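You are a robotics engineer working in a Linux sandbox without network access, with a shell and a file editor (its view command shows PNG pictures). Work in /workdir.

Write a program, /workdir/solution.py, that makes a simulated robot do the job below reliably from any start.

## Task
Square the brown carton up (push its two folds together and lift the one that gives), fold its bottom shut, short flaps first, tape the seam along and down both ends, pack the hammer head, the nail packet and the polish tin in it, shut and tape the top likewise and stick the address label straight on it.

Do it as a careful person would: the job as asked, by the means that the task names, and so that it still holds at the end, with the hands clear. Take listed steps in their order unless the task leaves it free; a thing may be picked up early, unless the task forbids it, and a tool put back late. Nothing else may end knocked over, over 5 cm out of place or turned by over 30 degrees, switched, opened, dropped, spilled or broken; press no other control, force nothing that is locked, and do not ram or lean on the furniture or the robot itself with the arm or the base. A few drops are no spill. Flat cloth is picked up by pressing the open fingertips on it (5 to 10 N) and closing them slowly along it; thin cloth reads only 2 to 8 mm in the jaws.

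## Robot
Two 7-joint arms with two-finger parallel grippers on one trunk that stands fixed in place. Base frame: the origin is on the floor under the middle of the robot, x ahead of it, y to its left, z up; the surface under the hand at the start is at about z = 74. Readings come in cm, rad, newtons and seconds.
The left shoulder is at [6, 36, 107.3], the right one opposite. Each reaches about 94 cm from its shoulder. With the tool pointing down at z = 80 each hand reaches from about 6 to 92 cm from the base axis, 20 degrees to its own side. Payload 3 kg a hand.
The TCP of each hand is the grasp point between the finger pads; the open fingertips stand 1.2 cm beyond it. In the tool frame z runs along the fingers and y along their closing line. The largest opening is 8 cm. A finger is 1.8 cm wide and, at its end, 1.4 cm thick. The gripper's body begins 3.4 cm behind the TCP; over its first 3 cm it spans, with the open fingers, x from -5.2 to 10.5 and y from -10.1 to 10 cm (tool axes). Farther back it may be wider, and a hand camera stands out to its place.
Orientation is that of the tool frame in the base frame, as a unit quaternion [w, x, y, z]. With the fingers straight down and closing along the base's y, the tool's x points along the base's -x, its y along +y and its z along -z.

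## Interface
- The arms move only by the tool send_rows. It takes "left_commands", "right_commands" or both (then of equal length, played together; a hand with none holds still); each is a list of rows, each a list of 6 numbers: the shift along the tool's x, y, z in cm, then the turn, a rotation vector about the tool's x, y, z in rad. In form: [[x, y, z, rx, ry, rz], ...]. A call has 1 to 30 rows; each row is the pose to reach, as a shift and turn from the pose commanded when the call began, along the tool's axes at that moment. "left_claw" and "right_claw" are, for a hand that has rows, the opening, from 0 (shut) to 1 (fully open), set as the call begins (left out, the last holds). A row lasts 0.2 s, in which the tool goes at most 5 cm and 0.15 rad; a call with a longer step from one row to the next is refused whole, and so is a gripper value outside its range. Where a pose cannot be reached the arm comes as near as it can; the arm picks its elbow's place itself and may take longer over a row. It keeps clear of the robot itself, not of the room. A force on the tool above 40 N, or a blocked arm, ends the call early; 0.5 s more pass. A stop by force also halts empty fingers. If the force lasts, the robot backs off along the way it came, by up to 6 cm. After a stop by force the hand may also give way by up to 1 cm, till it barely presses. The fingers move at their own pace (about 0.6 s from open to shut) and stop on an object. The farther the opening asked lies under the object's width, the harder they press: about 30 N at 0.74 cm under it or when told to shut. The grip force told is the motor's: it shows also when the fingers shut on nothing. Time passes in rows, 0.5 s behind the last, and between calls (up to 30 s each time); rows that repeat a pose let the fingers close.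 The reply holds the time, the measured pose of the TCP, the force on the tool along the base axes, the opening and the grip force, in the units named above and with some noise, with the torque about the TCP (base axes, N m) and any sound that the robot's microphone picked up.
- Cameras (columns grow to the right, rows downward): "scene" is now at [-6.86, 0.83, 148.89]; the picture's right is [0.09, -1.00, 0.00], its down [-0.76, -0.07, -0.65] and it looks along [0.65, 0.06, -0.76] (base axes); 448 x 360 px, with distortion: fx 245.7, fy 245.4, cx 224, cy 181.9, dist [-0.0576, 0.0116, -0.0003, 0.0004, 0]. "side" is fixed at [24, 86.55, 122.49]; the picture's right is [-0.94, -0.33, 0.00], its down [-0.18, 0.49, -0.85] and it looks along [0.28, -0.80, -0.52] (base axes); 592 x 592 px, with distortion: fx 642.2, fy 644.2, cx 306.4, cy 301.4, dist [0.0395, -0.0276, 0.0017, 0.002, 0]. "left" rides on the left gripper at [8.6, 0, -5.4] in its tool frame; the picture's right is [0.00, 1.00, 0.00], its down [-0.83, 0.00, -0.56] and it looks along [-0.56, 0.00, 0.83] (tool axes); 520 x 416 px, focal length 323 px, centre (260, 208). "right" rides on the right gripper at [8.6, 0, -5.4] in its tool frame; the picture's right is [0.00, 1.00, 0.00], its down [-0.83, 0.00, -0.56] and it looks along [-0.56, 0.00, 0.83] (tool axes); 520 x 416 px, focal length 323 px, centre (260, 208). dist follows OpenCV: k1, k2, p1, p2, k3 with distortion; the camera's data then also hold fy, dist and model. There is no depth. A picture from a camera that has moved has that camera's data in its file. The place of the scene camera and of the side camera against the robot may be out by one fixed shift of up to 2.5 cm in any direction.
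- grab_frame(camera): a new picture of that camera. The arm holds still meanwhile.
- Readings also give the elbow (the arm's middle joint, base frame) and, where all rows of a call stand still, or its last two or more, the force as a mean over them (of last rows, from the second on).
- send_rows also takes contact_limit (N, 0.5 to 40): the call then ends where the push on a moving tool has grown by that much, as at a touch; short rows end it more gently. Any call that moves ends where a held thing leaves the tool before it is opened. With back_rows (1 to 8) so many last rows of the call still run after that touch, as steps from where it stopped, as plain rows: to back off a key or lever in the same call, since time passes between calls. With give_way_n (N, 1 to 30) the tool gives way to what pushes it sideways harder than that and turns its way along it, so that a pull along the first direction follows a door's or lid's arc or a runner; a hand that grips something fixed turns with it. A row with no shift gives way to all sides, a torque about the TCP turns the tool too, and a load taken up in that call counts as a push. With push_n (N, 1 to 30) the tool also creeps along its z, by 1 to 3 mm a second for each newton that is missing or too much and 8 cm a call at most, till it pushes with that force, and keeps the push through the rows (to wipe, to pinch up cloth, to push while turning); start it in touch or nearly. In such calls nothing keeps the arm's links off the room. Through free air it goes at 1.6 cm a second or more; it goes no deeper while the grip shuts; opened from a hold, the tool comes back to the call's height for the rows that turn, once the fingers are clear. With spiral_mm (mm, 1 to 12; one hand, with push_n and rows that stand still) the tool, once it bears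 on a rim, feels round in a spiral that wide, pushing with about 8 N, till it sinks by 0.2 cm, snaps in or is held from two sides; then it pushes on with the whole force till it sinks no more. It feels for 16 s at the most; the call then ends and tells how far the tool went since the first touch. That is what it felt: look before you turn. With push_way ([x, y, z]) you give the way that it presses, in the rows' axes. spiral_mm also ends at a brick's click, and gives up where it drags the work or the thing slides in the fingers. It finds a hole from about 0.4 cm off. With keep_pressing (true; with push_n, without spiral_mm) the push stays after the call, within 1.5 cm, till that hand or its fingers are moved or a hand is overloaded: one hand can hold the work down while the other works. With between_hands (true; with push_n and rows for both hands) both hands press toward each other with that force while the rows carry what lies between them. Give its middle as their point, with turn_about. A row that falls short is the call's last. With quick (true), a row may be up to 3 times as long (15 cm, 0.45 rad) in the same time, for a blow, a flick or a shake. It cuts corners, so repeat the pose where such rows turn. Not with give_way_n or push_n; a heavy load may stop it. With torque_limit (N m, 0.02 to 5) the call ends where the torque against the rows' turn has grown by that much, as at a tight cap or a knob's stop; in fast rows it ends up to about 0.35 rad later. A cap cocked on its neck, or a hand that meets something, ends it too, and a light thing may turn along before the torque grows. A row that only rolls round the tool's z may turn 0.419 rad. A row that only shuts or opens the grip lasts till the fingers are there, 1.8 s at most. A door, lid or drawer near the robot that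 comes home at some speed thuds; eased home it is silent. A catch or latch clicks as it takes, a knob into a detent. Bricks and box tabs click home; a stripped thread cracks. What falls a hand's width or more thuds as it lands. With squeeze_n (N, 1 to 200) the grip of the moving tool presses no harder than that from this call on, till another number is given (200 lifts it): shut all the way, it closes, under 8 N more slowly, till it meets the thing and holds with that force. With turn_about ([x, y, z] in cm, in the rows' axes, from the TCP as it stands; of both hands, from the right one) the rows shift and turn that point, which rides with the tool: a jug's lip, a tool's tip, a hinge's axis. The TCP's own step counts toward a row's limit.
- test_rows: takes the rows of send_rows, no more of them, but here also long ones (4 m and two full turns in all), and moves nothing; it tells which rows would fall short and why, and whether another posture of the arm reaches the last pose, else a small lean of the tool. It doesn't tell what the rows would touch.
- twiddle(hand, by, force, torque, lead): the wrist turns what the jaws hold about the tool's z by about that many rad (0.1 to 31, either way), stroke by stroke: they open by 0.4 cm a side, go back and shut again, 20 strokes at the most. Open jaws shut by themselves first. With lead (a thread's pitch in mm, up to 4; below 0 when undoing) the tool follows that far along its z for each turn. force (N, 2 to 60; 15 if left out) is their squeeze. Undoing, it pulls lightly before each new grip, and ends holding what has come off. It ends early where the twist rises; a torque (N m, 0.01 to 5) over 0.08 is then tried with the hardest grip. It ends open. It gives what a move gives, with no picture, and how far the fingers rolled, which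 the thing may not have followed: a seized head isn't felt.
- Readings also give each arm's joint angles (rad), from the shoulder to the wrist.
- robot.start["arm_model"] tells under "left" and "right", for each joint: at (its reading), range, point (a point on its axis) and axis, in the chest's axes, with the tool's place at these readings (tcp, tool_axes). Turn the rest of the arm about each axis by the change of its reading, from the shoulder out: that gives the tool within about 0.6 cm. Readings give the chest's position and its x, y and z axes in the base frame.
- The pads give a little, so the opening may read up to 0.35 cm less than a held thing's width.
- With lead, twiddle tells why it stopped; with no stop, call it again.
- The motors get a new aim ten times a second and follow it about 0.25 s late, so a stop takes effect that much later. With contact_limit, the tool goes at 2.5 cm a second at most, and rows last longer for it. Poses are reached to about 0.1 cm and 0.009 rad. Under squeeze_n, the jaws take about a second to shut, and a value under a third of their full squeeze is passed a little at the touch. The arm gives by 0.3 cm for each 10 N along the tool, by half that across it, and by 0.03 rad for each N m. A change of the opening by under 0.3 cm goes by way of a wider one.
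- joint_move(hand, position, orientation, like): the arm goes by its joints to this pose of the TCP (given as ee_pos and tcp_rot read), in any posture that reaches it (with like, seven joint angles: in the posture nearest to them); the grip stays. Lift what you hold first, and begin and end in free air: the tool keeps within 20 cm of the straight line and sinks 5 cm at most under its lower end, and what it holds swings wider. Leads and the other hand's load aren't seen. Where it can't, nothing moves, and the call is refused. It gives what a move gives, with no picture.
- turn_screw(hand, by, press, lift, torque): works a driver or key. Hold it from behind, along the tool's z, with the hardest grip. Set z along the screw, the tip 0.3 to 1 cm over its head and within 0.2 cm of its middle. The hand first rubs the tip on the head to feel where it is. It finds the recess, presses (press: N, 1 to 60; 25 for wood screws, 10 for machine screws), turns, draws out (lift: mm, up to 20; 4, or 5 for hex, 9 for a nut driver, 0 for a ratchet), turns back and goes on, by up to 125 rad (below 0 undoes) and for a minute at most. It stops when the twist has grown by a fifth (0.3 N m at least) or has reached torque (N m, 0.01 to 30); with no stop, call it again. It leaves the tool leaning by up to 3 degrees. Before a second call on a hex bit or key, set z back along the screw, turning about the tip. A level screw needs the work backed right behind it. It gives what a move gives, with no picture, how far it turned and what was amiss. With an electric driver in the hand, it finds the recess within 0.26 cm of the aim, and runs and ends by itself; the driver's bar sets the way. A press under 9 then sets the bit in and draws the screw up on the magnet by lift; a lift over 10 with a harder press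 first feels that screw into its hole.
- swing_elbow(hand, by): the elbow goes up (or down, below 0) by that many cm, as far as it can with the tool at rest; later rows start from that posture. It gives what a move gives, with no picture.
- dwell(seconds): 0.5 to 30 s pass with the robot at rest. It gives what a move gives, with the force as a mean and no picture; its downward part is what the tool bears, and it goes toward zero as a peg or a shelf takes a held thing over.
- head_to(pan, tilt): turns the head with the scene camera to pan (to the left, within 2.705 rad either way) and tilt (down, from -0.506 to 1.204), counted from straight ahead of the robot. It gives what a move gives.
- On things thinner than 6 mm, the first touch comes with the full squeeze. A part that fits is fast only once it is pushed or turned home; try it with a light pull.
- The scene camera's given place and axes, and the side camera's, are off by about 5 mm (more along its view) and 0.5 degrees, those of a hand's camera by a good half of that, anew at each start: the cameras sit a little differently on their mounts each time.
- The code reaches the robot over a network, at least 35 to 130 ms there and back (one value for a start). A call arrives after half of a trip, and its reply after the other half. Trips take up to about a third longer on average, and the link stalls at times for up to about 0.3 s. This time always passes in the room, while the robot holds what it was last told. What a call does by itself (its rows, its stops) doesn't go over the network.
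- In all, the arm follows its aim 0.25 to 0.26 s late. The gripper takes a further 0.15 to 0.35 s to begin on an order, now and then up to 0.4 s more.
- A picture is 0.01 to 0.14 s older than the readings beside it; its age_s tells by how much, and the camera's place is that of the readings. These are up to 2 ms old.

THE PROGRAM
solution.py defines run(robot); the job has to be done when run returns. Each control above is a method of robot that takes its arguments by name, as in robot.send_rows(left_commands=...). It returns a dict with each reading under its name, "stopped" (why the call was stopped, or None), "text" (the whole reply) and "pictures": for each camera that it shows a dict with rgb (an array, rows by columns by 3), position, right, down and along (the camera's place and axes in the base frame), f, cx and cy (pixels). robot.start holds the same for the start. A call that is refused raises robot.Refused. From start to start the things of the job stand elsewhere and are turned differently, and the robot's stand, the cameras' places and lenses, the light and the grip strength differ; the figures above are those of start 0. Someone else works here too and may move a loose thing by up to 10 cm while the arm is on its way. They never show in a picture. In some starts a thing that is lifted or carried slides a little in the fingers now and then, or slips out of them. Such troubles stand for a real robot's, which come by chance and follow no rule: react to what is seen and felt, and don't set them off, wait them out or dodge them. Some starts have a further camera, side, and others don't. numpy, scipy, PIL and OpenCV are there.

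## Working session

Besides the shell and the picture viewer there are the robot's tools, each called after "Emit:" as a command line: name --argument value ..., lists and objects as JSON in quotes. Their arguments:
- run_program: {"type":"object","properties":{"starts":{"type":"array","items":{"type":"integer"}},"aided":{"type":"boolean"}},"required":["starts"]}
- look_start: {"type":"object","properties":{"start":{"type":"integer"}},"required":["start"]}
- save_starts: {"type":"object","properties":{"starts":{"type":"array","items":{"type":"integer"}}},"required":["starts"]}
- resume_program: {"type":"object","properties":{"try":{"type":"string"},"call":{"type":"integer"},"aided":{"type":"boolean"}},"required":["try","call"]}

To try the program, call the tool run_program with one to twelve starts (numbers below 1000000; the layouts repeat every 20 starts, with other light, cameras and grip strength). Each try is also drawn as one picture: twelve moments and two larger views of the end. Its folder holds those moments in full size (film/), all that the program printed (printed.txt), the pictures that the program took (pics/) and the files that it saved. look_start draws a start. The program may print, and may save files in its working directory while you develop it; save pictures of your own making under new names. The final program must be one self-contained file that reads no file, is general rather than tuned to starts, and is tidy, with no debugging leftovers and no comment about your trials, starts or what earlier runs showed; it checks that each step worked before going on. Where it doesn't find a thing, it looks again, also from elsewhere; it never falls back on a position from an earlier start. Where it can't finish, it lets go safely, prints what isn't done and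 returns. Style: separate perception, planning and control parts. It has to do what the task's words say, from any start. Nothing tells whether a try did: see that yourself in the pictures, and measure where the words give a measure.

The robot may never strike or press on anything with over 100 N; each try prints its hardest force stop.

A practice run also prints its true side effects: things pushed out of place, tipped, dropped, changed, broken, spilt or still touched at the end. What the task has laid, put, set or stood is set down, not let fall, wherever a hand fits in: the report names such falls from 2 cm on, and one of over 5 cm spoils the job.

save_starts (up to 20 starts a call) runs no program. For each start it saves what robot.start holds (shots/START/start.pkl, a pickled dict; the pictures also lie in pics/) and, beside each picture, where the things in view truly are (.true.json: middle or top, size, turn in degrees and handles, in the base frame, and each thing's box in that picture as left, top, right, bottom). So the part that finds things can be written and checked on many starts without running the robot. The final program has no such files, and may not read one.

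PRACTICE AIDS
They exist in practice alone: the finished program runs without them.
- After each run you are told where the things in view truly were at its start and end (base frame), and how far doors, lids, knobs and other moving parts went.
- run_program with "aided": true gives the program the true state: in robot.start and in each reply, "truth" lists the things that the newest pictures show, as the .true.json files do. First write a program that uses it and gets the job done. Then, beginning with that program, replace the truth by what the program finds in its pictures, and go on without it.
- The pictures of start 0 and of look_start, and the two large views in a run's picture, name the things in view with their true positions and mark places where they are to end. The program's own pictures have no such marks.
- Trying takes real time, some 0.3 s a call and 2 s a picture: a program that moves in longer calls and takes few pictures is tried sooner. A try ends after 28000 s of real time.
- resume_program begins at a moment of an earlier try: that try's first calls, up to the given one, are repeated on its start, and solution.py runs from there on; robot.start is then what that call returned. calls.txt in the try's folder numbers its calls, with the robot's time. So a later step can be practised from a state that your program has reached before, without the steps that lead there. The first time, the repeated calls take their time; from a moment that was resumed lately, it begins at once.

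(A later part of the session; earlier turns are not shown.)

View /workdir/tmp/m.png

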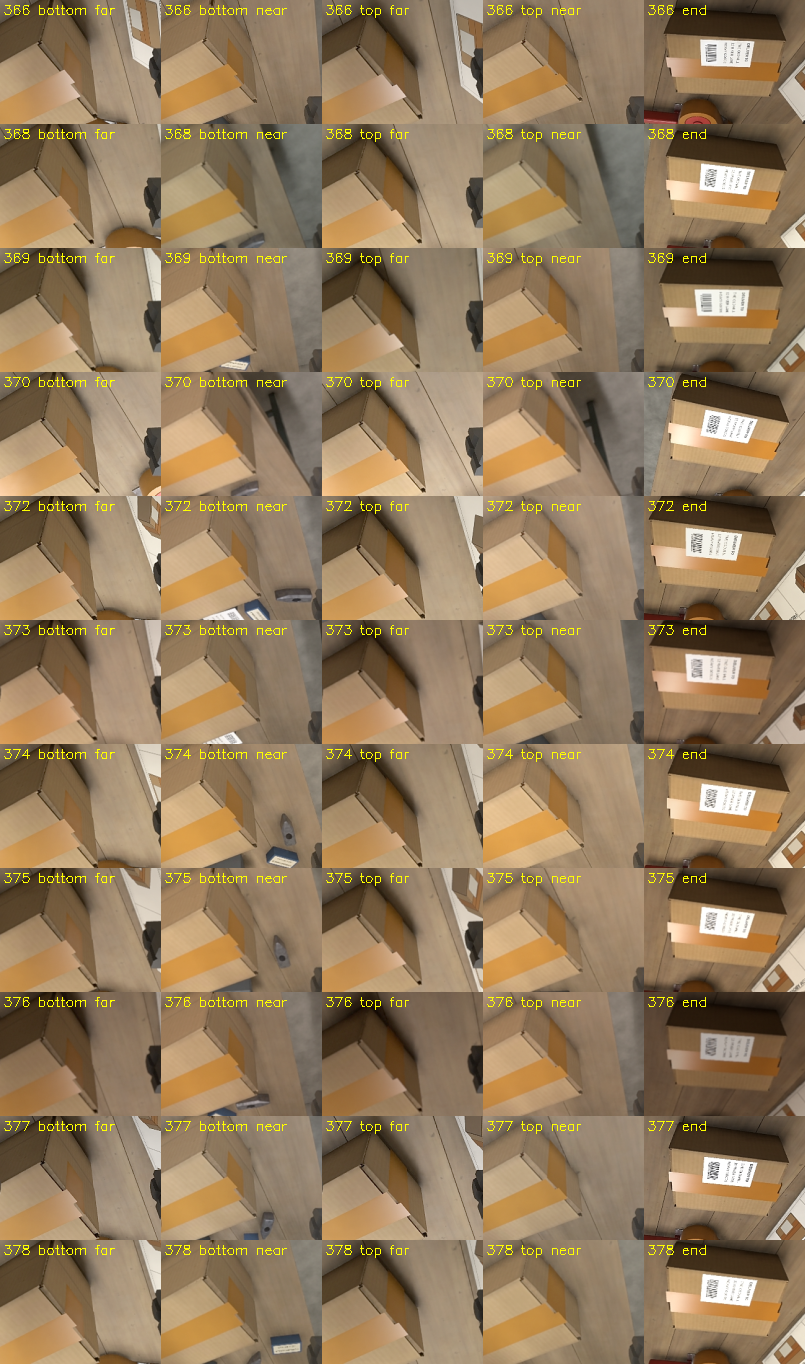

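Emit:
run_program --starts '[380,381,382,383,384,385,387,391,392,393,395,399]'

```text
start 380: the program ran to its end; ended at 996 s after 360 calls; force stops 0; side effects: none; picture: runs/114_start380/film.png
truly, at the start (base frame, cm): brown carton middle [51.0, 19.0, 74.2], turned -90.0 degrees; hammer head middle [41.1, 45.2, 75.5], turned -103.0 degrees; brown carton inside top [47.0, 19.0, 81.3], turned -90.0 degrees; nail packet middle [50.7, 35.5, 75.4], turned -49.0 degrees; polish tin middle [45.3, -30.5, 75.6], turned -61.0 degrees; address label middle [61.3, 43.0, 81.5], turned -90.0 degrees; brown carton back top flap middle [59.1, 5.0, 75.1], turned to 0.0 degrees (shut 90.0, open 0.0); brown carton back wall middle [51.0, 5.0, 75.1], turned to 178.0 degrees (shut 90.0, open 0.0); red tape gun middle [57.4, -16.6, 76.9], turned 10.0 degrees; leaflet middle [85.9, 12.0, 87.3], turned -90.0 degrees; brown carton left bottom flap middle [43.3, 22.0, 74.8], turned to 0.0 degrees (shut 90.0, open 0.0); brown carton back bottom flap middle [42.9, 5.0, 75.1], turned to 0.0 degrees (shut 90.0, open 0.0); brown carton front top flap middle [59.1, 19.0, 74.2], turned to 0.0 degrees (shut 90.0, open 0.0); brown carton right bottom flap middle [43.3, 2.0, 74.4], turned to -0.0 degrees (shut 90.0, open 0.0); brown carton left top flap middle [58.7, 22.0, 74.8], turned to 0.0 degrees (shut 90.0, open 0.0); brown carton left wall middle [51.0, 22.0, 74.8], turned to 2.0 degrees (shut 90.0, open 0.0)
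truly, at the end (base frame, cm): brown carton middle [53.6, 8.1, 78.7], turned -165.0 degrees; hammer head middle [53.6, 18.1, 76.2], turned -164.0 degrees; brown carton inside top [51.6, 15.0, 74.8], turned -165.0 degrees; nail packet middle [54.9, 14.0, 76.1], turned 16.0 degrees; polish tin middle [47.7, 13.3, 76.3], turned -138.0 degrees; address label middle [50.0, 18.6, 83.5], turned -74.0 degrees; brown carton back top flap middle [50.1, 18.3, 83.3], turned to 90.3 degrees (shut 90.0, open 0.0); brown carton front top flap middle [52.6, 11.5, 83.3], turned to 90.2 degrees (shut 90.0, open 0.0); brown carton right top flap middle [44.9, 13.3, 82.9], turned to 90.0 degrees (shut 90.0, open 0.0); brown carton left top flap middle [57.8, 16.5, 82.9], turned to 90.0 degrees (shut 90.0, open 0.0); brown carton back wall middle [49.1, 21.7, 78.7], turned to 92.7 degrees (shut 90.0, open 0.0); red tape gun middle [57.7, -16.5, 76.9], turned 11.0 degrees; brown carton left wall middle [61.2, 17.6, 78.7], turned to 87.3 degrees (shut 90.0, open 0.0); brown carton right wall middle [41.5, 12.2, 78.7], turned to 87.3 degrees (shut 90.0, open 0.0); brown carton back bottom flap middle [50.1, 18.3, 74.2], turned to 90.0 degrees (shut 90.0, open 0.0); brown carton front bottom flap middle [52.6, 11.5, 74.2], turned to 90.0 degrees (shut 90.0, open 0.0)
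truly, parts that move: brown carton back top flap turns from 90 (shut) to 0 (open) degrees: 0 at the start, -157.5 to 90.3 on the way, 90.3 at the end; brown carton back wall turns from 90 (shut) to 0 (open) degrees: 178 at the start, 45 to 178 on the way, 92.7 at the end; brown carton left bottom flap turns from 90 (shut) to 0 (open) degrees: 0 at the start, 0 to 156.3 on the way, 89.6 at the end; brown carton back bottom flap turns from 90 (shut) to 0 (open) degrees: 0 at the start, 0 to 90.5 on the way, 90 at the end; brown carton front top flap turns from 90 (shut) to 0 (open) degrees: 0 at the start, -155.8 to 90.6 on the way, 90.2 at the end; brown carton right bottom flap turns from 90 (shut) to 0 (open) degrees: -0 at the start, -0 to 158.1 on the way, 89.7 at the end; brown carton left top flap turns from 90 (shut) to 0 (open) degrees: 0 at the start, 0 to 136 on the way, 90 at the end; brown carton left wall turns from 90 (shut) to 0 (open) degrees: 2 at the start, 2 to 135 on the way, 87.3 at the end

start 381: the program ran to its end; ended at 1226 s after 486 calls; force stops 2, the hardest at 53 N; side effects: none; picture: runs/114_start381/film.png
truly, at the start (base frame, cm): brown carton middle [53.3, 20.2, 74.2], turned -109.0 degrees; hammer head middle [37.8, 51.4, 75.5], turned 45.0 degrees; brown carton inside top [49.6, 21.5, 81.3], turned -109.0 degrees; nail packet middle [39.7, 41.4, 75.4], turned 92.0 degrees; polish tin middle [43.8, -34.0, 75.6], turned -21.0 degrees; address label middle [56.3, 43.0, 81.5], turned -90.0 degrees; brown carton back top flap middle [56.5, 4.4, 75.1], turned to 0.0 degrees (shut 90.0, open 0.0); leaflet middle [80.9, 12.0, 87.3], turned -90.0 degrees; brown carton back wall middle [48.8, 7.0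, 75.1], turned to 178.0 degrees (shut 90.0, open 0.0); red tape gun middle [52.4, -16.6, 76.9], turned 10.0 degrees; brown carton front top flap middle [61.0, 17.6, 74.2], turned to 0.0 degrees (shut 90.0, open 0.0); brown carton left top flap middle [61.6, 20.6, 74.8], turned to 0.0 degrees (shut 90.0, open 0.0); brown carton back bottom flap middle [41.1, 9.7, 75.1], turned to 0.0 degrees (shut 90.0, open 0.0); brown carton right bottom flap middle [40.5, 6.7, 74.4], turned to -0.0 degrees (shut 90.0, open 0.0); brown carton left wall middle [54.3, 23.1, 74.8], turned to 2.0 degrees (shut 90.0, open 0.0); brown carton front bottom flap middle [45.6, 22.9, 74.2], turned to 0.0 degrees (shut 90.0, open 0.0)
truly, at the end (base frame, cm): brown carton middle [51.8, 5.9, 78.7], turned -169.0 degrees; hammer head middle [52.0, 16.0, 76.2], turned 13.0 degrees; brown carton inside top [50.4, 12.9, 74.8], turned -169.0 degrees; nail packet middle [53.0, 11.6, 76.1], turned 13.0 degrees; polish tin middle [46.1, 11.5, 76.3], turned 167.0 degrees; address label middle [49.1, 16.5, 83.5], turned -78.0 degrees; brown carton back top flap middle [49.1, 16.4, 83.3], turned to 90.3 degrees (shut 90.0, open 0.0); brown carton front top flap middle [51.1, 9.4, 83.3], turned to 90.2 degrees (shut 90.0, open 0.0); brown carton right top flap middle [43.6, 11.7, 82.9], turned to 90.0 degrees (shut 90.0, open 0.0); brown carton left top flap middle [56.6, 14.1, 82.9], turned to 90.0 degrees (shut 90.0, open 0.0); brown carton back wall middle [48.3, 19.9, 78.7], turned to 92.5 degrees (shut 90.0, open 0.0); red tape gun middle [52.5, -16.4, 76.9], turned 10.0 degrees; brown carton left wall middle [60.0, 14.9, 78.7], turned to 87.5 degrees (shut 90.0, open 0.0); brown carton right wall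 middle [40.1, 10.9, 78.7], turned to 87.5 degrees (shut 90.0, open 0.0); brown carton back bottom flap middle [49.1, 16.4, 74.2], turned to 90.0 degrees (shut 90.0, open 0.0); brown carton front bottom flap middle [51.1, 9.4, 74.2], turned to 90.0 degrees (shut 90.0, open 0.0)
truly, parts that move: brown carton back top flap turns from 90 (shut) to 0 (open) degrees: 0 at the start, -158.1 to 90.3 on the way, 90.3 at the end; brown carton back wall turns from 90 (shut) to 0 (open) degrees: 178 at the start, 45 to 178 on the way, 92.5 at the end; brown carton front top flap turns from 90 (shut) to 0 (open) degrees: 0 at the start, -155 to 90.6 on the way, 90.2 at the end; brown carton left top flap turns from 90 (shut) to 0 (open) degrees: 0 at the start, 0 to 136.2 on the way, 90 at the end; brown carton back bottom flap turns from 90 (shut) to 0 (open) degrees: 0 at the start, 0 to 90.5 on the way, 90 at the end; brown carton right bottom flap turns from 90 (shut) to 0 (open) degrees: -0 at the start, -0 to 157.4 on the way, 89.7 at the end; brown carton left wall turns from 90 (shut) to 0 (open) degrees: 2 at the start, 2 to 135 on the way, 87.5 at the end; brown carton front bottom flap turns from 90 (shut) to 0 (open) degrees: 0 at the start, 0 to 90.5 on the way, 90 at the end
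Trying to shut and tape the bottom: a move was stopped (stopped in row 19 (right hand): the force on the tool passed its limit at 40 N (the readings are from after the stop); the commanded pose is now the measured one).
Trying to pack the hammer head: the hammer head is not in the fingers.
Trying to shut and tape the top: a move was stopped (stopped in row 20 (right hand): the force on the tool passed its limit at 53 N (the readings are from after the stop); the commanded pose is now the measured one).

start 382: the program ran to its end; ended at 1025 s after 371 calls; force stops 0; side effects: none; picture: runs/114_start382/film.png
truly, at the start (base frame, cm): brown carton middle [51.8, 13.1, 74.2], turned -85.0 degrees; hammer head middle [43.3, 37.7, 75.5], turned -65.0 degrees; brown carton inside top [47.8, 12.7, 81.3], turned -85.0 degrees; nail packet middle [52.8, 40.8, 75.4], turned -106.0 degrees; polish tin middle [55.4, -39.0, 75.6], turned 10.0 degrees; address label middle [62.0, 38.4, 81.5], turned -93.0 degrees; label feeder middle [65.8, 38.2, 77.7], turned -93.0 degrees; red tape gun middle [62.4, -21.6, 76.9], turned 10.0 degrees; brown carton back top flap middle [61.0, -0.2, 75.1], turned to 0.0 degrees (shut 90.0, open 0.0); brown carton left wall middle [51.5, 16.1, 74.8], turned to 2.0 degrees (shut 90.0, open 0.0); brown carton back wall middle [52.9, -0.9, 75.1], turned to 178.0 degrees (shut 90.0, open 0.0); brown carton left top flap middle [59.2, 16.7, 74.8], turned to 0.0 degrees (shut 90.0, open 0.0); brown carton left bottom flap middle [43.8, 15.4, 74.8], turned to 0.0 degrees (shut 90.0, open 0.0); brown carton front top flap middle [59.9, 13.7, 74.2], turned to 0.0 degrees (shut 90.0, open 0.0); brown carton front bottom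 flap middle [43.7, 12.4, 74.2], turned to 0.0 degrees (shut 90.0, open 0.0); brown carton back bottom flap middle [44.8, -1.5, 75.1], turned to 0.0 degrees (shut 90.0, open 0.0)
truly, at the end (base frame, cm): brown carton middle [58.5, 1.6, 78.7], turned -174.0 degrees; hammer head middle [59.2, 11.5, 76.1], turned 7.0 degrees; brown carton inside top [57.7, 8.7, 74.8], turned -174.0 degrees; nail packet middle [61.1, 7.4, 76.1], turned -174.0 degrees; polish tin middle [53.3, 7.2, 76.3], turned -173.0 degrees; address label middle [57.0, 12.3, 83.5], turned -84.0 degrees; brown carton back top flap middle [56.9, 12.3, 83.3], turned to 90.3 degrees (shut 90.0, open 0.0); brown carton front top flap middle [58.1, 5.1, 83.3], turned to 90.2 degrees (shut 90.0, open 0.0); brown carton right top flap middle [50.9, 8.2, 82.9], turned to 90.0 degrees (shut 90.0, open 0.0); brown carton left top flap middle [64.1, 9.3, 82.9], turned to 90.0 degrees (shut 90.0, open 0.0); brown carton back wall middle [56.5, 15.8, 78.7], turned to 92.2 degrees (shut 90.0, open 0.0); brown carton left wall middle [67.6, 9.7, 78.7], turned to 87.8 degrees (shut 90.0, open 0.0); brown carton right wall middle [47.3, 7.7, 78.7], turned to 87.8 degrees (shut 90.0, open 0.0); red tape gun middle [63.0, -21.9, 76.9], turned 11.0 degrees; brown carton back bottom flap middle [56.9, 12.3, 74.2], turned to 90.0 degrees (shut 90.0, open 0.0); label feeder middle [65.8, 38.2, 77.7], turned -93.0 degrees
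truly, parts that move: brown carton back top flap turns from 90 (shut) to 0 (open) degrees: 0 at the start, -157 to 90.3 on the way, 90.3 at the end; brown carton left wall turns from 90 (shut) to 0 (open) degrees: 2 at the start, 2 to 135 on the way, 87.8 at the end; brown carton back wall turns from 90 (shut) to 0 (open) degrees: 178 at the start, 45 to 178 on the way, 92.2 at the end; brown carton left top flap turns from 90 (shut) to 0 (open) degrees: 0 at the start, 0 to 136.6 on the way, 90 at the end; brown carton left bottom flap turns from 90 (shut) to 0 (open) degrees: 0 at the start, 0 to 157.9 on the way, 89.7 at the end; brown carton front top flap turns from 90 (shut) to 0 (open) degrees: 0 at the start, -153.2 to 90.7 on the way, 90.2 at the end; brown carton front bottom flap turns from 90 (shut) to 0 (open) degrees: 0 at the start, 0 to 90.6 on the way, 90 at the end; brown carton back bottom flap turns from 90 (shut) to 0 (open) degrees: 0 at the start, 0 to 90.5 on the way, 90 at the end

start 383: the program ran to its end; ended at 1117 s after 420 calls; force stops 2, the hardest at 50 N; side effects: none; picture: runs/114_start383/film.png
truly, at the start (base frame, cm): brown carton middle [53.9, 8.7, 74.2], turned -58.0 degrees; hammer head middle [56.1, 37.6, 75.5], turned 76.0 degrees; brown carton inside top [50.5, 6.6, 81.3], turned -58.0 degrees; nail packet middle [43.3, 29.8, 75.4], turned -48.0 degrees; polish tin middle [42.1, -49.7, 75.6], turned -179.0 degrees; address label middle [62.7, 34.3, 81.5], turned -90.0 degrees; label feeder middle [66.5, 34.3, 77.7], turned -90.0 degrees; red tape gun middle [57.4, -26.6, 76.9], turned 10.0 degrees; brown carton left top flap middle [58.8, 15.4, 74.8], turned to 0.0 degrees (shut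 90.0, open 0.0); brown carton right bottom flap middle [56.3, -9.8, 74.4], turned to -0.0 degrees (shut 90.0, open 0.0); brown carton back bottom flap middle [54.4, -7.5, 75.1], turned to 0.0 degrees (shut 90.0, open 0.0); brown carton back wall middle [61.3, -3.2, 75.1], turned to 178.0 degrees (shut 90.0, open 0.0); brown carton right top flap middle [69.4, -1.6, 74.4], turned to -0.0 degrees (shut 90.0, open 0.0); brown carton front top flap middle [60.8, 13.0, 74.2], turned to 0.0 degrees (shut 90.0, open 0.0); brown carton left wall middle [52.3, 11.3, 74.8], turned to 2.0 degrees (shut 90.0, open 0.0); brown carton back top flap middle [68.2, 1.1, 75.1], turned to 0.0 degrees (shut 90.0, open 0.0)
truly, at the end (base frame, cm): brown carton middle [51.4, 6.2, 78.7], turned -165.0 degrees; hammer head middle [50.9, 16.2, 76.1], turned 16.0 degrees; brown carton inside top [49.6, 13.2, 74.8], turned -165.0 degrees; nail packet middle [52.2, 12.3, 76.1], turned 17.0 degrees; polish tin middle [45.2, 11.4, 76.3], turned 48.0 degrees; address label middle [48.1, 16.9, 83.5], turned -75.0 degrees; brown carton back top flap middle [48.1, 16.5, 83.3], turned to 90.2 degrees (shut 90.0, open 0.0); brown carton front top flap middle [50.5, 9.7, 83.3], turned to 90.1 degrees (shut 90.0, open 0.0); brown carton right top flap middle [42.8, 11.6, 82.9], turned to 89.9 degrees (shut 90.0, open 0.0); brown carton back wall middle [47.2, 20.0, 78.7], turned to 92.5 degrees (shut 90.0, open 0.0); brown carton left top flap middle [55.7, 14.7, 82.9], turned to 89.9 degrees (shut 90.0, open 0.0); brown carton right wall middle [39.4, 10.5, 78.7], turned to 87.5 degrees (shut 90.0, open 0.0); brown carton left wall middle [59.1, 15.7, 78.7], turned to 87.5 degrees (shut 90.0, open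 0.0); brown carton back bottom flap middle [48.1, 16.5, 74.2], turned to 90.0 degrees (shut 90.0, open 0.0); brown carton front bottom flap middle [50.5, 9.7, 74.2], turned to 90.0 degrees (shut 90.0, open 0.0); brown carton right bottom flap middle [42.8, 11.6, 74.5], turned to 89.7 degrees (shut 90.0, open 0.0)
truly, parts that move: brown carton left top flap turns from 90 (shut) to 0 (open) degrees: 0 at the start, 0 to 136.5 on the way, 89.9 at the end; brown carton right bottom flap turns from 90 (shut) to 0 (open) degrees: -0 at the start, -0 to 157.8 on the way, 89.7 at the end; brown carton back bottom flap turns from 90 (shut) to 0 (open) degrees: 0 at the start, -0.2 to 90.5 on the way, 90 at the end; brown carton back wall turns from 90 (shut) to 0 (open) degrees: 178 at the start, 45 to 178 on the way, 92.5 at the end; brown carton right top flap turns from 90 (shut) to 0 (open) degrees: -0 at the start, -0 to 133.7 on the way, 89.9 at the end; brown carton front top flap turns from 90 (shut) to 0 (open) degrees: 0 at the start, -154.9 to 90.6 on the way, 90.1 at the end; brown carton left wall turns from 90 (shut) to 0 (open) degrees: 2 at the start, 2 to 135 on the way, 87.5 at the end; brown carton back top flap turns from 90 (shut) to 0 (open) degrees: 0 at the start, -157.2 to 90.3 on the way, 90.2 at the end
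Trying to shut and tape the top: a move was stopped (stopped in row 5 (right hand): the force on the tool passed its limit at 50 N (the readings are from after the stop); the commanded pose is now the measured one).

start 384: the program ran to its end; ended at 1002 s after 363 calls; force stops 0; side effects: none; picture: runs/114_start384/film.png
truly, at the start (base frame, cm): brown carton middle [41.3, 15.0, 74.2], turned -60.0 degrees; hammer head middle [46.4, 55.5, 75.5], turned 118.0 degrees; brown carton inside top [37.9, 13.0, 81.3], turned -60.0 degrees; nail packet middle [44.0, 38.1, 75.4], turned -124.0 degrees; polish tin middle [59.6, -31.9, 75.6], turned 51.0 degrees; address label middle [57.1, 40.0, 81.5], turned -106.0 degrees; brown carton back wall middle [48.2, 2.8, 75.1], turned to 178.0 degrees (shut 90.0, open 0.0); brown carton back top flap middle [55.3, 6.8, 75.1], turned to 0.0 degrees (shut 90.0, open 0.0); brown carton back bottom flap middle [41.1, -1.2, 75.1], turned to 0.0 degrees (shut 90.0, open 0.0); brown carton front top flap middle [48.4, 19.0, 74.2], turned to 0.0 degrees (shut 90.0, open 0.0); brown carton left wall middle [39.8, 17.6, 74.8], turned to 2.0 degrees (shut 90.0, open 0.0); brown carton front bottom flap middle [34.2, 11.0, 74.2], turned to 0.0 degrees (shut 90.0, open 0.0); brown carton left top flap middle [46.6, 21.4, 74.8], turned to 0.0 degrees (shut 90.0, open 0.0); brown carton left bottom flap middle [33.1, 13.8, 74.8], turned to 0.0 degrees (shut 90.0, open 0.0); red tape gun middle [52.4, -16.6, 76.9], turned 10.0 degrees; label feeder middle [60.7, 38.9, 77.7], turned -106.0 degrees
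truly, at the end (base frame, cm): brown carton middle [56.6, 3.2, 78.7], turned -165.0 degrees; hammer head middle [56.5, 13.0, 76.2], turned -158.0 degrees; brown carton inside top [54.7, 10.1, 74.8], turned -165.0 degrees; nail packet middle [57.5, 9.1, 76.1], turned 15.0 degrees; polish tin middle [50.7, 8.4, 76.3], turned -148.0 degrees; address label middle [53.2, 13.6, 83.5], turned -75.0 degrees; brown carton back top flap middle [53.2, 13.5, 83.3], turned to 90.3 degrees (shut 90.0, open 0.0); brown carton front top flap middle [55.6, 6.6, 83.3], turned to 90.2 degrees (shut 90.0, open 0.0); brown carton right top flap middle [48.0, 8.5, 82.9], turned to 90.0 degrees (shut 90.0, open 0.0); brown carton left top flap middle [60.9, 11.6, 82.9], turned to 90.0 degrees (shut 90.0, open 0.0); brown carton back wall middle [52.3, 16.9, 78.7], turned to 92.5 degrees (shut 90.0, open 0.0); red tape gun middle [52.5, -16.8, 76.9], turned 11.0 degrees; brown carton left wall middle [64.3, 12.7, 78.7], turned to 87.5 degrees (shut 90.0, open 0.0); brown carton right wall middle [44.6, 7.4, 78.7], turned to 87.5 degrees (shut 90.0, open 0.0); label feeder middle [60.7, 38.9, 77.7], turned -106.0 degrees; brown carton back bottom flap middle [53.2, 13.5, 74.2], turned to 90.0 degrees (shut 90.0, open 0.0)
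truly, parts that move: brown carton back wall turns from 90 (shut) to 0 (open) degrees: 178 at the start, 45 to 178 on the way, 92.5 at the end; brown carton back top flap turns from 90 (shut) to 0 (open) degrees: 0 at the start, -158.7 to 90.3 on the way, 90.3 at the end; brown carton back bottom flap turns from 90 (shut) to 0 (open) degrees: 0 at the start, -0.1 to 90.5 on the way, 90 at the end; brown carton front top flap turns from 90 (shut) to 0 (open) degrees: 0 at the start, -156.7 to 90.6 on the way, 90.2 at the end; brown carton left wall turns from 90 (shut) to 0 (open) degrees: 2 at the start, 2 to 135 on the way, 87.5 at the end; brown carton front bottom flap turns from 90 (shut) to 0 (open) degrees: 0 at the start, 0 to 90.5 on the way, 90 at the end; brown carton left top flap turns from 90 (shut) to 0 (open) degrees: 0 at the start, 0 to 132 on the way, 90 at the end; brown carton left bottom flap turns from 90 (shut) to 0 (open) degrees: 0 at the start, 0 to 154.4 on the way, 89.6 at the end

start 385: the program ran to its end; ended at 1084 s after 408 calls; force stops 0; side effects: none; picture: runs/114_start385/film.png
truly, at the start (base frame, cm): brown carton middle [56.0, 24.0, 74.2], turned -90.0 degrees; hammer head middle [73.4, 35.5, 75.5], turned -161.0 degrees; brown carton inside top [52.0, 24.0, 81.3], turned -90.0 degrees; nail packet middle [56.1, 49.8, 75.4], turned 142.0 degrees; polish tin middle [55.4, -30.3, 75.6], turned -51.0 degrees; address label middle [66.3, 48.0, 81.5], turned -90.0 degrees; red tape gun middle [62.4, -11.6, 76.9], turned 10.0 degrees; brown carton right wall middle [56.0, 7.0, 74.4], turned to 2.0 degrees (shut 90.0, open 0.0); brown carton right bottom flap middle [48.3, 7.0, 74.4], turned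 to -0.0 degrees (shut 90.0, open 0.0); brown carton back wall middle [56.0, 10.0, 75.1], turned to 178.0 degrees (shut 90.0, open 0.0); brown carton left bottom flap middle [48.3, 27.0, 74.8], turned to 0.0 degrees (shut 90.0, open 0.0); brown carton back bottom flap middle [47.9, 10.0, 75.1], turned to 0.0 degrees (shut 90.0, open 0.0); brown carton right top flap middle [63.7, 7.0, 74.4], turned to -0.0 degrees (shut 90.0, open 0.0); brown carton front bottom flap middle [47.9, 24.0, 74.2], turned to 0.0 degrees (shut 90.0, open 0.0); brown carton back top flap middle [64.1, 10.0, 75.1], turned to 0.0 degrees (shut 90.0, open 0.0); brown carton left wall middle [56.0, 27.0, 74.8], turned to 2.0 degrees (shut 90.0, open 0.0)
truly, at the end (base frame, cm): brown carton middle [54.2, 9.1, 78.7], turned -165.0 degrees; hammer head middle [54.2, 19.1, 76.2], turned -164.0 degrees; brown carton inside top [52.4, 16.0, 74.8], turned -165.0 degrees; nail packet middle [55.1, 15.1, 76.1], turned -165.0 degrees; polish tin middle [48.3, 14.3, 76.3], turned 139.0 degrees; address label middle [51.1, 19.6, 83.5], turned -74.0 degrees; brown carton back top flap middle [50.8, 19.3, 83.3], turned to 90.3 degrees (shut 90.0, open 0.0); brown carton front top flap middle [53.3, 12.5, 83.3], turned to 90.2 degrees (shut 90.0, open 0.0); brown carton right top flap middle [45.6, 14.3, 82.9], turned to 90.0 degrees (shut 90.0, open 0.0); brown carton left top flap middle [58.5, 17.5, 82.9], turned to 90.0 degrees (shut 90.0, open 0.0); brown carton back wall middle [49.9, 22.7, 78.7], turned to 92.6 degrees (shut 90.0, open 0.0); red tape gun middle [62.8, -11.5, 76.9], turned 10.0 degrees; brown carton left wall middle [61.9, 18.6, 78.7], turned to 87.4 degrees (shut 90.0, open 0.0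); brown carton right wall middle [42.2, 13.2, 78.7], turned to 87.4 degrees (shut 90.0, open 0.0); brown carton back bottom flap middle [50.8, 19.3, 74.2], turned to 90.0 degrees (shut 90.0, open 0.0); brown carton front bottom flap middle [53.3, 12.5, 74.2], turned to 90.0 degrees (shut 90.0, open 0.0)
truly, parts that move: brown carton right wall turns from 90 (shut) to 0 (open) degrees: 2 at the start, 2 to 135 on the way, 87.4 at the end; brown carton right bottom flap turns from 90 (shut) to 0 (open) degrees: -0 at the start, -0 to 155.8 on the way, 89.7 at the end; brown carton back wall turns from 90 (shut) to 0 (open) degrees: 178 at the start, 45 to 178 on the way, 92.6 at the end; brown carton left bottom flap turns from 90 (shut) to 0 (open) degrees: 0 at the start, 0 to 158.3 on the way, 89.6 at the end; brown carton back bottom flap turns from 90 (shut) to 0 (open) degrees: 0 at the start, -0.1 to 90.5 on the way, 90 at the end; brown carton right top flap turns from 90 (shut) to 0 (open) degrees: -0 at the start, -0 to 133.7 on the way, 90 at the end; brown carton front bottom flap turns from 90 (shut) to 0 (open) degrees: 0 at the start, 0 to 90.5 on the way, 90 at the end; brown carton back top flap turns from 90 (shut) to 0 (open) degrees: 0 at the start, -158.2 to 90.3 on the way, 90.3 at the end

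start 387: the program ran to its end; ended at 1155 s after 436 calls; force stops 0; side effects: none; picture: runs/114_start387/film.png
truly, at the start (base frame, cm): hammer head middle [45.6, 39.5, 75.5], turned 4.0 degrees; brown carton inside top [40.8, 2.8, 81.3], turned -115.0 degrees; nail packet middle [41.5, 25.5, 75.4], turned -142.0 degrees; polish tin middle [39.0, -41.7, 75.6], turned 47.0 degrees; address label middle [57.1, 26.5, 81.5], turned -110.0 degrees; label feeder middle [60.7, 25.2, 77.7], turned -110.0 degrees; red tape gun middle [52.4, -26.6, 76.9], turned 10.0 degrees; brown carton back top flap middle [45.8, -15.0, 75.1], turned to 0.0 degrees (shut 90.0, open 0.0); brown carton back wall middle [38.5, -11.6, 75.1], turned to 178.0 degrees (shut 90.0, open 0.0); brown carton front top flap middle [51.8, -2.4, 74.2], turned to 0.0 degrees (shut 90.0, open 0.0); brown carton left top flap middle [52.7, 0.5, 74.8], turned to 0.0 degrees (shut 90.0, open 0.0); brown carton back bottom flap middle [31.1, -8.1, 75.1], turned to 0.0 degrees (shut 90.0, open 0.0); brown carton left wall middle [45.7, 3.8, 74.8], turned to 2.0 degrees (shut 90.0, open 0.0); leaflet middle [81.4, 9.6, 87.3], turned -89.0 degrees; brown carton front bottom flap middle [37.0, 4.6, 74.2], turned to 0.0 degrees (shut 90.0, open 0.0); brown carton left bottom flap middle [38.7, 7.1, 74.8], turned to 0.0 degrees (shut 90.0, open 0.0)
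truly, at the end (base frame, cm): brown carton middle [52.3, -3.4, 78.7], turned -174.0 degrees; hammer head middle [53.3, 6.7, 76.1], turned 6.0 degrees; brown carton inside top [51.6, 3.8, 74.8], turned -174.0 degrees; nail packet middle [54.8, 2.5, 76.1], turned 6.0 degrees; polish tin middle [47.4, 2.5, 76.3], turned 85.0 degrees; address label middle [50.6, 7.4, 83.5], turned -84.0 degrees; brown carton back top flap middle [50.6, 7.3, 83.3], turned to 90.3 degrees (shut 90.0, open 0.0); brown carton front top flap middle [52.0, 0.2, 83.3], turned to 90.1 degrees (shut 90.0, open 0.0); brown carton left top flap middle [57.9, 4.2, 82.9], turned to 90.0 degrees (shut 90.0, open 0.0); brown carton right top flap middle [44.7, 3.2, 82.9], turned to 90.0 degrees (shut 90.0, open 0.0); brown carton back wall middle [50.3, 10.8, 78.7], turned to 92.7 degrees (shut 90.0, open 0.0); brown carton left wall middle [61.4, 4.8, 78.7], turned to 87.3 degrees (shut 90.0, open 0.0); brown carton right wall middle [41.2, 2.7, 78.7], turned to 87.3 degrees (shut 90.0, open 0.0); red tape gun middle [53.7, -26.4, 76.9], turned 10.0 degrees; label feeder middle [60.6, 25.2, 77.7], turned -110.0 degrees; brown carton back bottom flap middle [50.6, 7.3, 74.2], turned to 90.0 degrees (shut 90.0, open 0.0)
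truly, parts that move: brown carton back top flap turns from 90 (shut) to 0 (open) degrees: 0 at the start, -156.2 to 90.3 on the way, 90.3 at the end; brown carton back wall turns from 90 (shut) to 0 (open) degrees: 178 at the start, 45 to 178 on the way, 92.7 at the end; brown carton front top flap turns from 90 (shut) to 0 (open) degrees: 0 at the start, -158.2 to 90.5 on the way, 90.1 at the end; brown carton left top flap turns from 90 (shut) to 0 (open) degrees: 0 at the start, 0 to 136.2 on the way, 90 at the end; brown carton back bottom flap turns from 90 (shut) to 0 (open) degrees: 0 at the start, 0 to 90.5 on the way, 90 at the end; brown carton left wall turns from 90 (shut) to 0 (open) degrees: 2 at the start, 2 to 135 on the way, 87.3 at the end; brown carton front bottom flap turns from 90 (shut) to 0 (open) degrees: 0 at the start, 0 to 90.5 on the way, 90 at the end; brown carton left bottom flap turns from 90 (shut) to 0 (open) degrees: 0 at the start, 0 to 156.5 on the way, 89.7 at the end
Trying to pack the hammer head: the hammer head is not in the fingers.

start 391: the program ran to its end; ended at 1036 s after 373 calls; force stops 0; side effects: none; picture: runs/114_start391/film.png
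truly, at the start (base frame, cm): brown carton middle [55.3, 5.6, 74.2], turned -153.0 degrees; hammer head middle [37.8, 30.5, 75.5], turned -101.0 degrees; brown carton inside top [53.5, 9.1, 81.3], turned -153.0 degrees; nail packet middle [44.6, 41.5, 75.4], turned 58.0 degrees; polish tin middle [48.7, -43.9, 75.6], turned -70.0 degrees; address label middle [56.3, 33.0, 81.5], turned -90.0 degrees; label feeder middle [60.1, 33.0, 77.7], turned -90.0 degrees; brown carton back top flap middle [46.6, -8.0, 75.1], turned to 0.0 degrees (shut 90.0, open 0.0); brown carton back wall middle [42.9, -0.8, 75.1], turned to 178.0 degrees (shut 90.0, open 0.0); brown carton front top flap middle [59.0, -1.6, 74.2], turned to 0.0 degrees (shut 90.0, open 0.0); brown carton back bottom flap middle [39.2, 6.5, 75.1], turned to 0.0 degrees (shut 90.0, open 0.0); brown carton left top flap middle [61.5, 0.1, 74.8], turned to 0.0 degrees (shut 90.0, open 0.0); brown carton left wall middle [58.0, 7.0, 74.8], turned to 2.0 degrees (shut 90.0, open 0.0); brown carton right bottom flap middle [36.7, 4.7, 74.4], turned to -0.0 degrees (shut 90.0, open 0.0); brown carton front bottom flap middle [51.6, 12.8, 74.2], turned to 0.0 degrees (shut 90.0, open 0.0); brown carton left bottom flap middle [54.5, 13.9, 74.8], turned to 0.0 degrees (shut 90.0, open 0.0)
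truly, at the end (base frame, cm): brown carton middle [52.0, -2.3, 78.7], turned -175.0 degrees; hammer head middle [54.3, 7.7, 76.2], turned -175.0 degrees; brown carton inside top [51.4, 4.8, 74.8], turned -175.0 degrees; nail packet middle [54.6, 3.5, 76.1], turned 5.0 degrees; polish tin middle [47.5, 4.0, 76.3], turned 113.0 degrees; address label middle [50.5, 8.6, 83.5], turned -85.0 degrees; brown carton back top flap middle [50.5, 8.4, 83.3], turned to 90.3 degrees (shut 90.0, open 0.0); brown carton front top flap middle [51.7, 1.2, 83.3], turned to 90.2 degrees (shut 90.0, open 0.0); brown carton left top flap middle [57.7, 5.2, 82.9], turned to 90.0 degrees (shut 90.0, open 0.0); brown carton right top flap middle [44.5, 4.4, 82.9], turned to 90.0 degrees (shut 90.0, open 0.0); brown carton back wall middle [50.2, 11.9, 78.7], turned to 92.7 degrees (shut 90.0, open 0.0); brown carton left wall middle [61.3, 5.6, 78.7], turned to 87.3 degrees (shut 90.0, open 0.0); brown carton right wall middle [41.0, 4.0, 78.7], turned to 87.3 degrees (shut 90.0, open 0.0); red tape gun middle [52.5, -26.9, 76.9], turned 10.0 degrees; leaflet middle [80.9, 2.0, 87.3], turned -90.0 degrees; label feeder middle [60.1, 33.0, 77.7], turned -90.0 degrees
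truly, parts that move: brown carton back top flap turns from 90 (shut) to 0 (open) degrees: 0 at the start, -158.1 to 90.3 on the way, 90.3 at the end; brown carton back wall turns from 90 (shut) to 0 (open) degrees: 178 at the start, 45 to 178 on the way, 92.7 at the end; brown carton front top flap turns from 90 (shut) to 0 (open) degrees: 0 at the start, -151.9 to 90.6 on the way, 90.2 at the end; brown carton back bottom flap turns from 90 (shut) to 0 (open) degrees: 0 at the start, -0.1 to 90.5 on the way, 90 at the end; brown carton left top flap turns from 90 (shut) to 0 (open) degrees: 0 at the start, 0 to 136.1 on the way, 90 at the end; brown carton left wall turns from 90 (shut) to 0 (open) degrees: 2 at the start, 2 to 135 on the way, 87.3 at the end; brown carton right bottom flap turns from 90 (shut) to 0 (open) degrees: -0 at the start, -0 to 155.4 on the way, 89.7 at the end; brown carton front bottom flap turns from 90 (shut) to 0 (open) degrees: 0 at the start, 0 to 90.5 on the way, 90 at the end
Trying to square the carton up: the fingers do not meet the nail packet.

start 392: the program ran to its end; ended at 1041 s after 377 calls; force stops 0; side effects: none; picture: runs/114_start392/film.png
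truly, at the start (base frame, cm): hammer head middle [29.8, 37.6, 75.5], turned -22.0 degrees; brown carton inside top [34.5, 9.4, 81.3], turned -68.0 degrees; nail packet middle [40.5, 38.9, 75.4], turned -82.0 degrees; polish tin middle [42.2, -39.0, 75.6], turned -160.0 degrees; address label middle [47.5, 32.0, 81.5], turned -87.0 degrees; brown carton back wall middle [43.4, -2.1, 75.1], turned to 178.0 degrees (shut 90.0, open 0.0); brown carton right wall middle [44.5, -4.9, 74.4], turned to 2.0 degrees (shut 90.0, open 0.0); brown carton back top flap middle [50.9, 1.0, 75.1], turned to 0.0 degrees (shut 90.0, open 0.0); red tape gun middle [47.4, -21.6, 76.9], turned 10.0 degrees; brown carton back bottom flap middle [35.8, -5.1, 75.1], turned to 0.0 degrees (shut 90.0, open 0.0); brown carton right bottom flap middle [37.3, -7.8, 74.4], turned to -0.0 degrees (shut 90.0, open 0.0); label feeder middle [51.3, 32.2, 77.7], turned -87.0 degrees; leaflet middle [75.1, -0.9, 87.3], turned -89.0 degrees; brown carton front top flap middle [45.7, 13.9, 74.2], turned to 0.0 degrees (shut 90.0, open 0.0); brown carton left wall middle [37.0, 13.7, 74.8], turned to 2.0 degrees (shut 90.0, open 0.0); brown carton left top flap middle [44.2, 16.6, 74.8], turned to 0.0 degrees (shut 90.0, open 0.0)
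truly, at the end (base frame, cm): brown carton middle [46.3, 2.3, 78.7], turned -167.0 degrees; hammer head middle [46.8, 12.4, 76.2], turned -168.0 degrees; brown carton inside top [44.7, 9.3, 74.8], turned -167.0 degrees; nail packet middle [47.5, 8.1, 76.1], turned 13.0 degrees; polish tin middle [40.6, 7.7, 76.3], turned 7.0 degrees; address label middle [43.2, 13.0, 83.5], turned -76.0 degrees; brown carton back top flap middle [43.3, 12.7, 83.3], turned to 90.3 degrees (shut 90.0, open 0.0); brown carton front top flap middle [45.5, 5.8, 83.3], turned to 90.2 degrees (shut 90.0, open 0.0); brown carton left top flap middle [50.9, 10.6, 82.9], turned to 90.0 degrees (shut 90.0, open 0.0); brown carton right top flap middle [37.9, 7.9, 82.9], turned to 90.0 degrees (shut 90.0, open 0.0); brown carton back wall middle [42.5, 16.2, 78.7], turned to 92.6 degrees (shut 90.0, open 0.0); leaflet middle [75.1, -0.9, 87.3], turned -89.0 degrees; label feeder middle [51.3, 32.2, 77.7], turned -87.0 degrees; red tape gun middle [47.7, -21.3, 76.9], turned 10.0 degrees; brown carton left wall middle [54.3, 11.5, 78.7], turned to 87.4 degrees (shut 90.0, open 0.0); brown carton right wall middle [34.5, 7.0, 78.7], turned to 87.4 degrees (shut 90.0, open 0.0)
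truly, parts that move: brown carton back wall turns from 90 (shut) to 0 (open) degrees: 178 at the start, 45 to 178 on the way, 92.6 at the end; brown carton right wall turns from 90 (shut) to 0 (open) degrees: 2 at the start, 2 to 135 on the way, 87.4 at the end; brown carton back top flap turns from 90 (shut) to 0 (open) degrees: 0 at the start, -157.9 to 90.3 on the way, 90.3 at the end; brown carton back bottom flap turns from 90 (shut) to 0 (open) degrees: 0 at the start, -0.4 to 90.5 on the way, 90 at the end; brown carton right bottom flap turns from 90 (shut) to 0 (open) degrees: -0 at the start, -0 to 156.1 on the way, 89.7 at the end; brown carton front top flap turns from 90 (shut) to 0 (open) degrees: 0 at the start, -157.5 to 90.5 on the way, 90.2 at the end; brown carton left wall turns from 90 (shut) to 0 (open) degrees: 2 at the start, 2 to 135 on the way, 87.4 at the end; brown carton left top flap turns from 90 (shut) to 0 (open) degrees: 0 at the start, 0 to 136.1 on the way, 90 at the end

start 393: the program ran to its end; ended at 1186 s after 442 calls; force stops 0; side effects: none; picture: runs/114_start393/film.png
truly, at the start (base frame, cm): brown carton middle [43.8, 7.4, 74.2], turned -115.0 degrees; hammer head middle [30.0, 27.4, 75.5], turned 92.0 degrees; brown carton inside top [40.2, 9.0, 81.3], turned -115.0 degrees; nail packet middle [33.5, 43.0, 75.4], turned -155.0 degrees; polish tin middle [26.4, -21.0, 75.6], turned -164.0 degrees; address label middle [46.4, 30.8, 81.5], turned -84.0 degrees; brown carton back top flap middle [45.3, -8.7, 75.1], turned to 0.0 degrees (shut 90.0, open 0.0); label feeder middle [50.2, 31.2, 77.7], turned -84.0 degrees; brown carton back wall middle [37.9, -5.3, 75.1], turned to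 178.0 degrees (shut 90.0, open 0.0); brown carton front top flap middle [51.1, 4.0, 74.2], turned to 0.0 degrees (shut 90.0, open 0.0); brown carton left top flap middle [52.0, 6.9, 74.8], turned to 0.0 degrees (shut 90.0, open 0.0); red tape gun middle [47.4, -26.6, 76.9], turned 10.0 degrees; brown carton back bottom flap middle [30.5, -1.9, 75.1], turned to 0.0 degrees (shut 90.0, open 0.0); brown carton left wall middle [45.0, 10.1, 74.8], turned to 2.0 degrees (shut 90.0, open 0.0); brown carton right bottom flap middle [29.6, -4.8, 74.4], turned to -0.0 degrees (shut 90.0, open 0.0); leaflet middle [77.1, -5.7, 87.3], turned -93.0 degrees
truly, at the end (base frame, cm): brown carton middle [46.6, 2.2, 78.7], turned -165.0 degrees; hammer head middle [47.0, 12.3, 76.2], turned -166.0 degrees; brown carton inside top [44.8, 9.1, 74.8], turned -165.0 degrees; nail packet middle [47.5, 8.2, 76.1], turned -165.0 degrees; polish tin middle [40.6, 7.6, 76.3], turned -154.0 degrees; address label middle [43.6, 12.8, 83.5], turned -75.0 degrees; brown carton back top flap middle [43.2, 12.5, 83.3], turned to 90.3 degrees (shut 90.0, open 0.0); brown carton front top flap middle [45.7, 5.7, 83.3], turned to 90.2 degrees (shut 90.0, open 0.0); brown carton left top flap middle [50.9, 10.6, 82.9], turned to 90.0 degrees (shut 90.0, open 0.0); brown carton back wall middle [42.3, 15.9, 78.7], turned to 92.6 degrees (shut 90.0, open 0.0); brown carton right top flap middle [38.0, 7.5, 82.9], turned to 90.0 degrees (shut 90.0, open 0.0); label feeder middle [50.2, 31.2, 77.7], turned -84.0 degrees; leaflet middle [77.1, -5.7, 87.3], turned -93.0 degrees; brown carton left wall middle [54.3, 11.7, 78.7], turned to 87.4 degrees (shut 90.0, open 0.0); brown carton right wall middle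 [34.6, 6.4, 78.7], turned to 87.4 degrees (shut 90.0, open 0.0); brown carton back bottom flap middle [43.2, 12.5, 74.2], turned to 90.0 degrees (shut 90.0, open 0.0)
truly, parts that move: brown carton back top flap turns from 90 (shut) to 0 (open) degrees: 0 at the start, -158.5 to 90.3 on the way, 90.3 at the end; brown carton back wall turns from 90 (shut) to 0 (open) degrees: 178 at the start, 45 to 178 on the way, 92.6 at the end; brown carton front top flap turns from 90 (shut) to 0 (open) degrees: 0 at the start, -157 to 90.6 on the way, 90.2 at the end; brown carton left top flap turns from 90 (shut) to 0 (open) degrees: 0 at the start, 0 to 136.1 on the way, 90 at the end; brown carton back bottom flap turns from 90 (shut) to 0 (open) degrees: 0 at the start, -0.2 to 90.5 on the way, 90 at the end; brown carton left wall turns from 90 (shut) to 0 (open) degrees: 2 at the start, 2 to 135 on the way, 87.4 at the end; brown carton right bottom flap turns from 90 (shut) to 0 (open) degrees: -0 at the start, -0 to 157.5 on the way, 89.7 at the end; brown carton left bottom flap turns from 90 (shut) to 0 (open) degrees: 0 at the start, 0 to 156.9 on the way, 89.7 at the end
Trying to shut and tape the top: a move was stopped (stopped in row 10 (right hand): the held thing left the tool; the commanded pose is now the measured one).

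start 395: the program ran to its end; ended at 1144 s after 433 calls; force stops 0; side effects: none; picture: runs/114_start395/film.png
truly, at the start (base frame, cm): brown carton middle [52.2, 3.4, 74.2], turned -144.0 degrees; hammer head middle [34.8, 25.1, 75.5], turned -94.0 degrees; brown carton inside top [49.9, 6.6, 81.3], turned -144.0 degrees; nail packet middle [37.5, 38.0, 75.4], turned -172.0 degrees; polish tin middle [49.3, -43.0, 75.6], turned -146.0 degrees; address label middle [47.7, 37.0, 81.5], turned -107.0 degrees; label feeder middle [51.3, 35.8, 77.7], turned -107.0 degrees; brown carton back wall middle [40.8, -4.8, 75.1], turned to 178.0 degrees (shut 90.0, open 0.0); brown carton back bottom flap middle [36.1, 1.8, 75.1], turned to 0.0 degrees (shut 90.0, open 0.0); brown carton back top flap middle [45.6, -11.4, 75.1], turned to 0.0 degrees (shut 90.0, open 0.0); brown carton right bottom flap middle [33.9, -0.3, 74.4], turned to -0.0 degrees (shut 90.0, open 0.0); brown carton left wall middle [54.6, 5.1, 74.8], turned to 2.0 degrees (shut 90.0, open 0.0); brown carton front bottom flap middle [47.4, 10.0, 74.2], turned to 0.0 degrees (shut 90.0, open 0.0); brown carton front top flap middle [56.9, -3.2, 74.2], turned to 0.0 degrees (shut 90.0, open 0.0); brown carton left bottom flap middle [50.1, 11.4, 74.8], turned to 0.0 degrees (shut 90.0, open 0.0); brown carton left top flap middle [59.2, -1.1, 74.8], turned to 0.0 degrees (shut 90.0, open 0.0)
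truly, at the end (base frame, cm): brown carton middle [48.4, 1.0, 78.7], turned -171.0 degrees; hammer head middle [48.7, 10.8, 76.1], turned 10.0 degrees; brown carton inside top [47.3, 8.1, 74.8], turned -171.0 degrees; nail packet middle [49.8, 6.7, 76.1], turned -169.0 degrees; polish tin middle [42.6, 6.6, 76.3], turned -51.0 degrees; address label middle [46.1, 11.6, 83.5], turned -81.0 degrees; brown carton back top flap middle [46.1, 11.6, 83.3], turned to 90.3 degrees (shut 90.0, open 0.0); brown carton front top flap middle [47.9, 4.5, 83.3], turned to 90.1 degrees (shut 90.0, open 0.0); brown carton right top flap middle [40.4, 7.2, 82.9], turned to 90.0 degrees (shut 90.0, open 0.0); brown carton left top flap middle [53.6, 8.9, 82.9], turned to 90.0 degrees (shut 90.0, open 0.0); brown carton back wall middle [45.6, 15.1, 78.7], turned to 92.6 degrees (shut 90.0, open 0.0); brown carton right wall middle [36.9, 6.5, 78.7], turned to 87.4 degrees (shut 90.0, open 0.0); brown carton left wall middle [57.1, 9.6, 78.7], turned to 87.4 degrees (shut 90.0, open 0.0); label feeder middle [51.3, 35.8, 77.7], turned -107.0 degrees; leaflet middle [77.4, 2.3, 87.3], turned -91.0 degrees; brown carton back bottom flap middle [46.1, 11.6, 74.2], turned to 90.0 degrees (shut 90.0, open 0.0)
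truly, parts that move: brown carton back wall turns from 90 (shut) to 0 (open) degrees: 178 at the start, 45 to 178 on the way, 92.6 at the end; brown carton back bottom flap turns from 90 (shut) to 0 (open) degrees: 0 at the start, -0.2 to 90.5 on the way, 90 at the end; brown carton back top flap turns from 90 (shut) to 0 (open) degrees: 0 at the start, -161.4 to 90.3 on the way, 90.3 at the end; brown carton right bottom flap turns from 90 (shut) to 0 (open) degrees: -0 at the start, -0 to 158.8 on the way, 89.7 at the end; brown carton left wall turns from 90 (shut) to 0 (open) degrees: 2 at the start, 2 to 135 on the way, 87.4 at the end; brown carton front bottom flap turns from 90 (shut) to 0 (open) degrees: 0 at the start, 0 to 90.5 on the way, 90 at the end; brown carton front top flap turns from 90 (shut) to 0 (open) degrees: 0 at the start, -156 to 90.6 on the way, 90.1 at the end; brown carton left bottom flap turns from 90 (shut) to 0 (open) degrees: 0 at the start, 0 to 159.4 on the way, 89.7 at the end
Trying to pack the polish tin: the polish tin is not in the fingers.

start 399: the program ran to its end; ended at 1221 s after 469 calls; force stops 0; side effects: none; picture: runs/114_start399/film.png
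truly, at the start (base frame, cm): brown carton middle [41.0, 9.0, 74.2], turned -90.0 degrees; hammer head middle [37.8, 39.3, 75.5], turned -84.0 degrees; brown carton inside top [37.0, 9.0, 81.3], turned -90.0 degrees; nail packet middle [28.9, 25.2, 75.4], turned -84.0 degrees; polish tin middle [34.0, -46.2, 75.6], turned 94.0 degrees; address label middle [51.3, 33.0, 81.5], turned -90.0 degrees; brown carton back wall middle [41.0, -5.0, 75.1], turned to 178.0 degrees (shut 90.0, open 0.0); brown carton back bottom flap middle [32.9, -5.0, 75.1], turned to 0.0 degrees (shut 90.0, open 0.0); brown carton back top flap middle [49.1, -5.0, 75.1], turned to 0.0 degrees (shut 90.0, open 0.0); brown carton right bottom flap middle [33.3, -8.0, 74.4], turned to -0.0 degrees (shut 90.0, open 0.0); label feeder middle [55.1, 33.0, 77.7], turned -90.0 degrees; brown carton left wall middle [41.0, 12.0, 74.8], turned to 2.0 degrees (shut 90.0, open 0.0); brown carton front bottom flap middle [32.9, 9.0, 74.2], turned to 0.0 degrees (shut 90.0, open 0.0); brown carton front top flap middle [49.1, 9.0, 74.2], turned to 0.0 degrees (shut 90.0, open 0.0); brown carton left bottom flap middle [33.3, 12.0, 74.8], turned to 0.0 degrees (shut 90.0, open 0.0); brown carton left top flap middle [48.7, 12.0, 74.8], turned to 0.0 degrees (shut 90.0, open 0.0)
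truly, at the end (base frame, cm): brown carton middle [48.7, 1.4, 78.7], turned -170.0 degrees; hammer head middle [49.7, 11.3, 76.2], turned -170.0 degrees; brown carton inside top [47.5, 8.4, 74.8], turned -170.0 degrees; nail packet middle [50.1, 7.3, 76.1], turned -170.0 degrees; polish tin middle [43.3, 7.2, 76.3], turned -72.0 degrees; address label middle [46.3, 12.0, 83.5], turned -78.0 degrees; brown carton back top flap middle [46.3, 11.9, 83.3], turned to 90.3 degrees (shut 90.0, open 0.0); brown carton front top flap middle [48.1, 4.9, 83.3], turned to 90.2 degrees (shut 90.0, open 0.0); brown carton right top flap middle [40.6, 7.4, 82.9], turned to 90.0 degrees (shut 90.0, open 0.0); brown carton left top flap middle [53.7, 9.3, 82.9], turned to 90.0 degrees (shut 90.0, open 0.0); brown carton back wall middle [45.7, 15.4, 78.7], turned to 92.7 degrees (shut 90.0, open 0.0); leaflet middle [75.9, 2.0, 87.3], turned -90.0 degrees; brown carton right wall middle [37.1, 6.7, 78.7], turned to 87.3 degrees (shut 90.0, open 0.0); brown carton left wall middle [57.2, 10.1, 78.7], turned to 87.3 degrees (shut 90.0, open 0.0); label feeder middle [55.1, 33.0, 77.7], turned -90.0 degrees; brown carton back bottom flap middle [46.3, 11.9, 74.2], turned to 90.0 degrees (shut 90.0, open 0.0)
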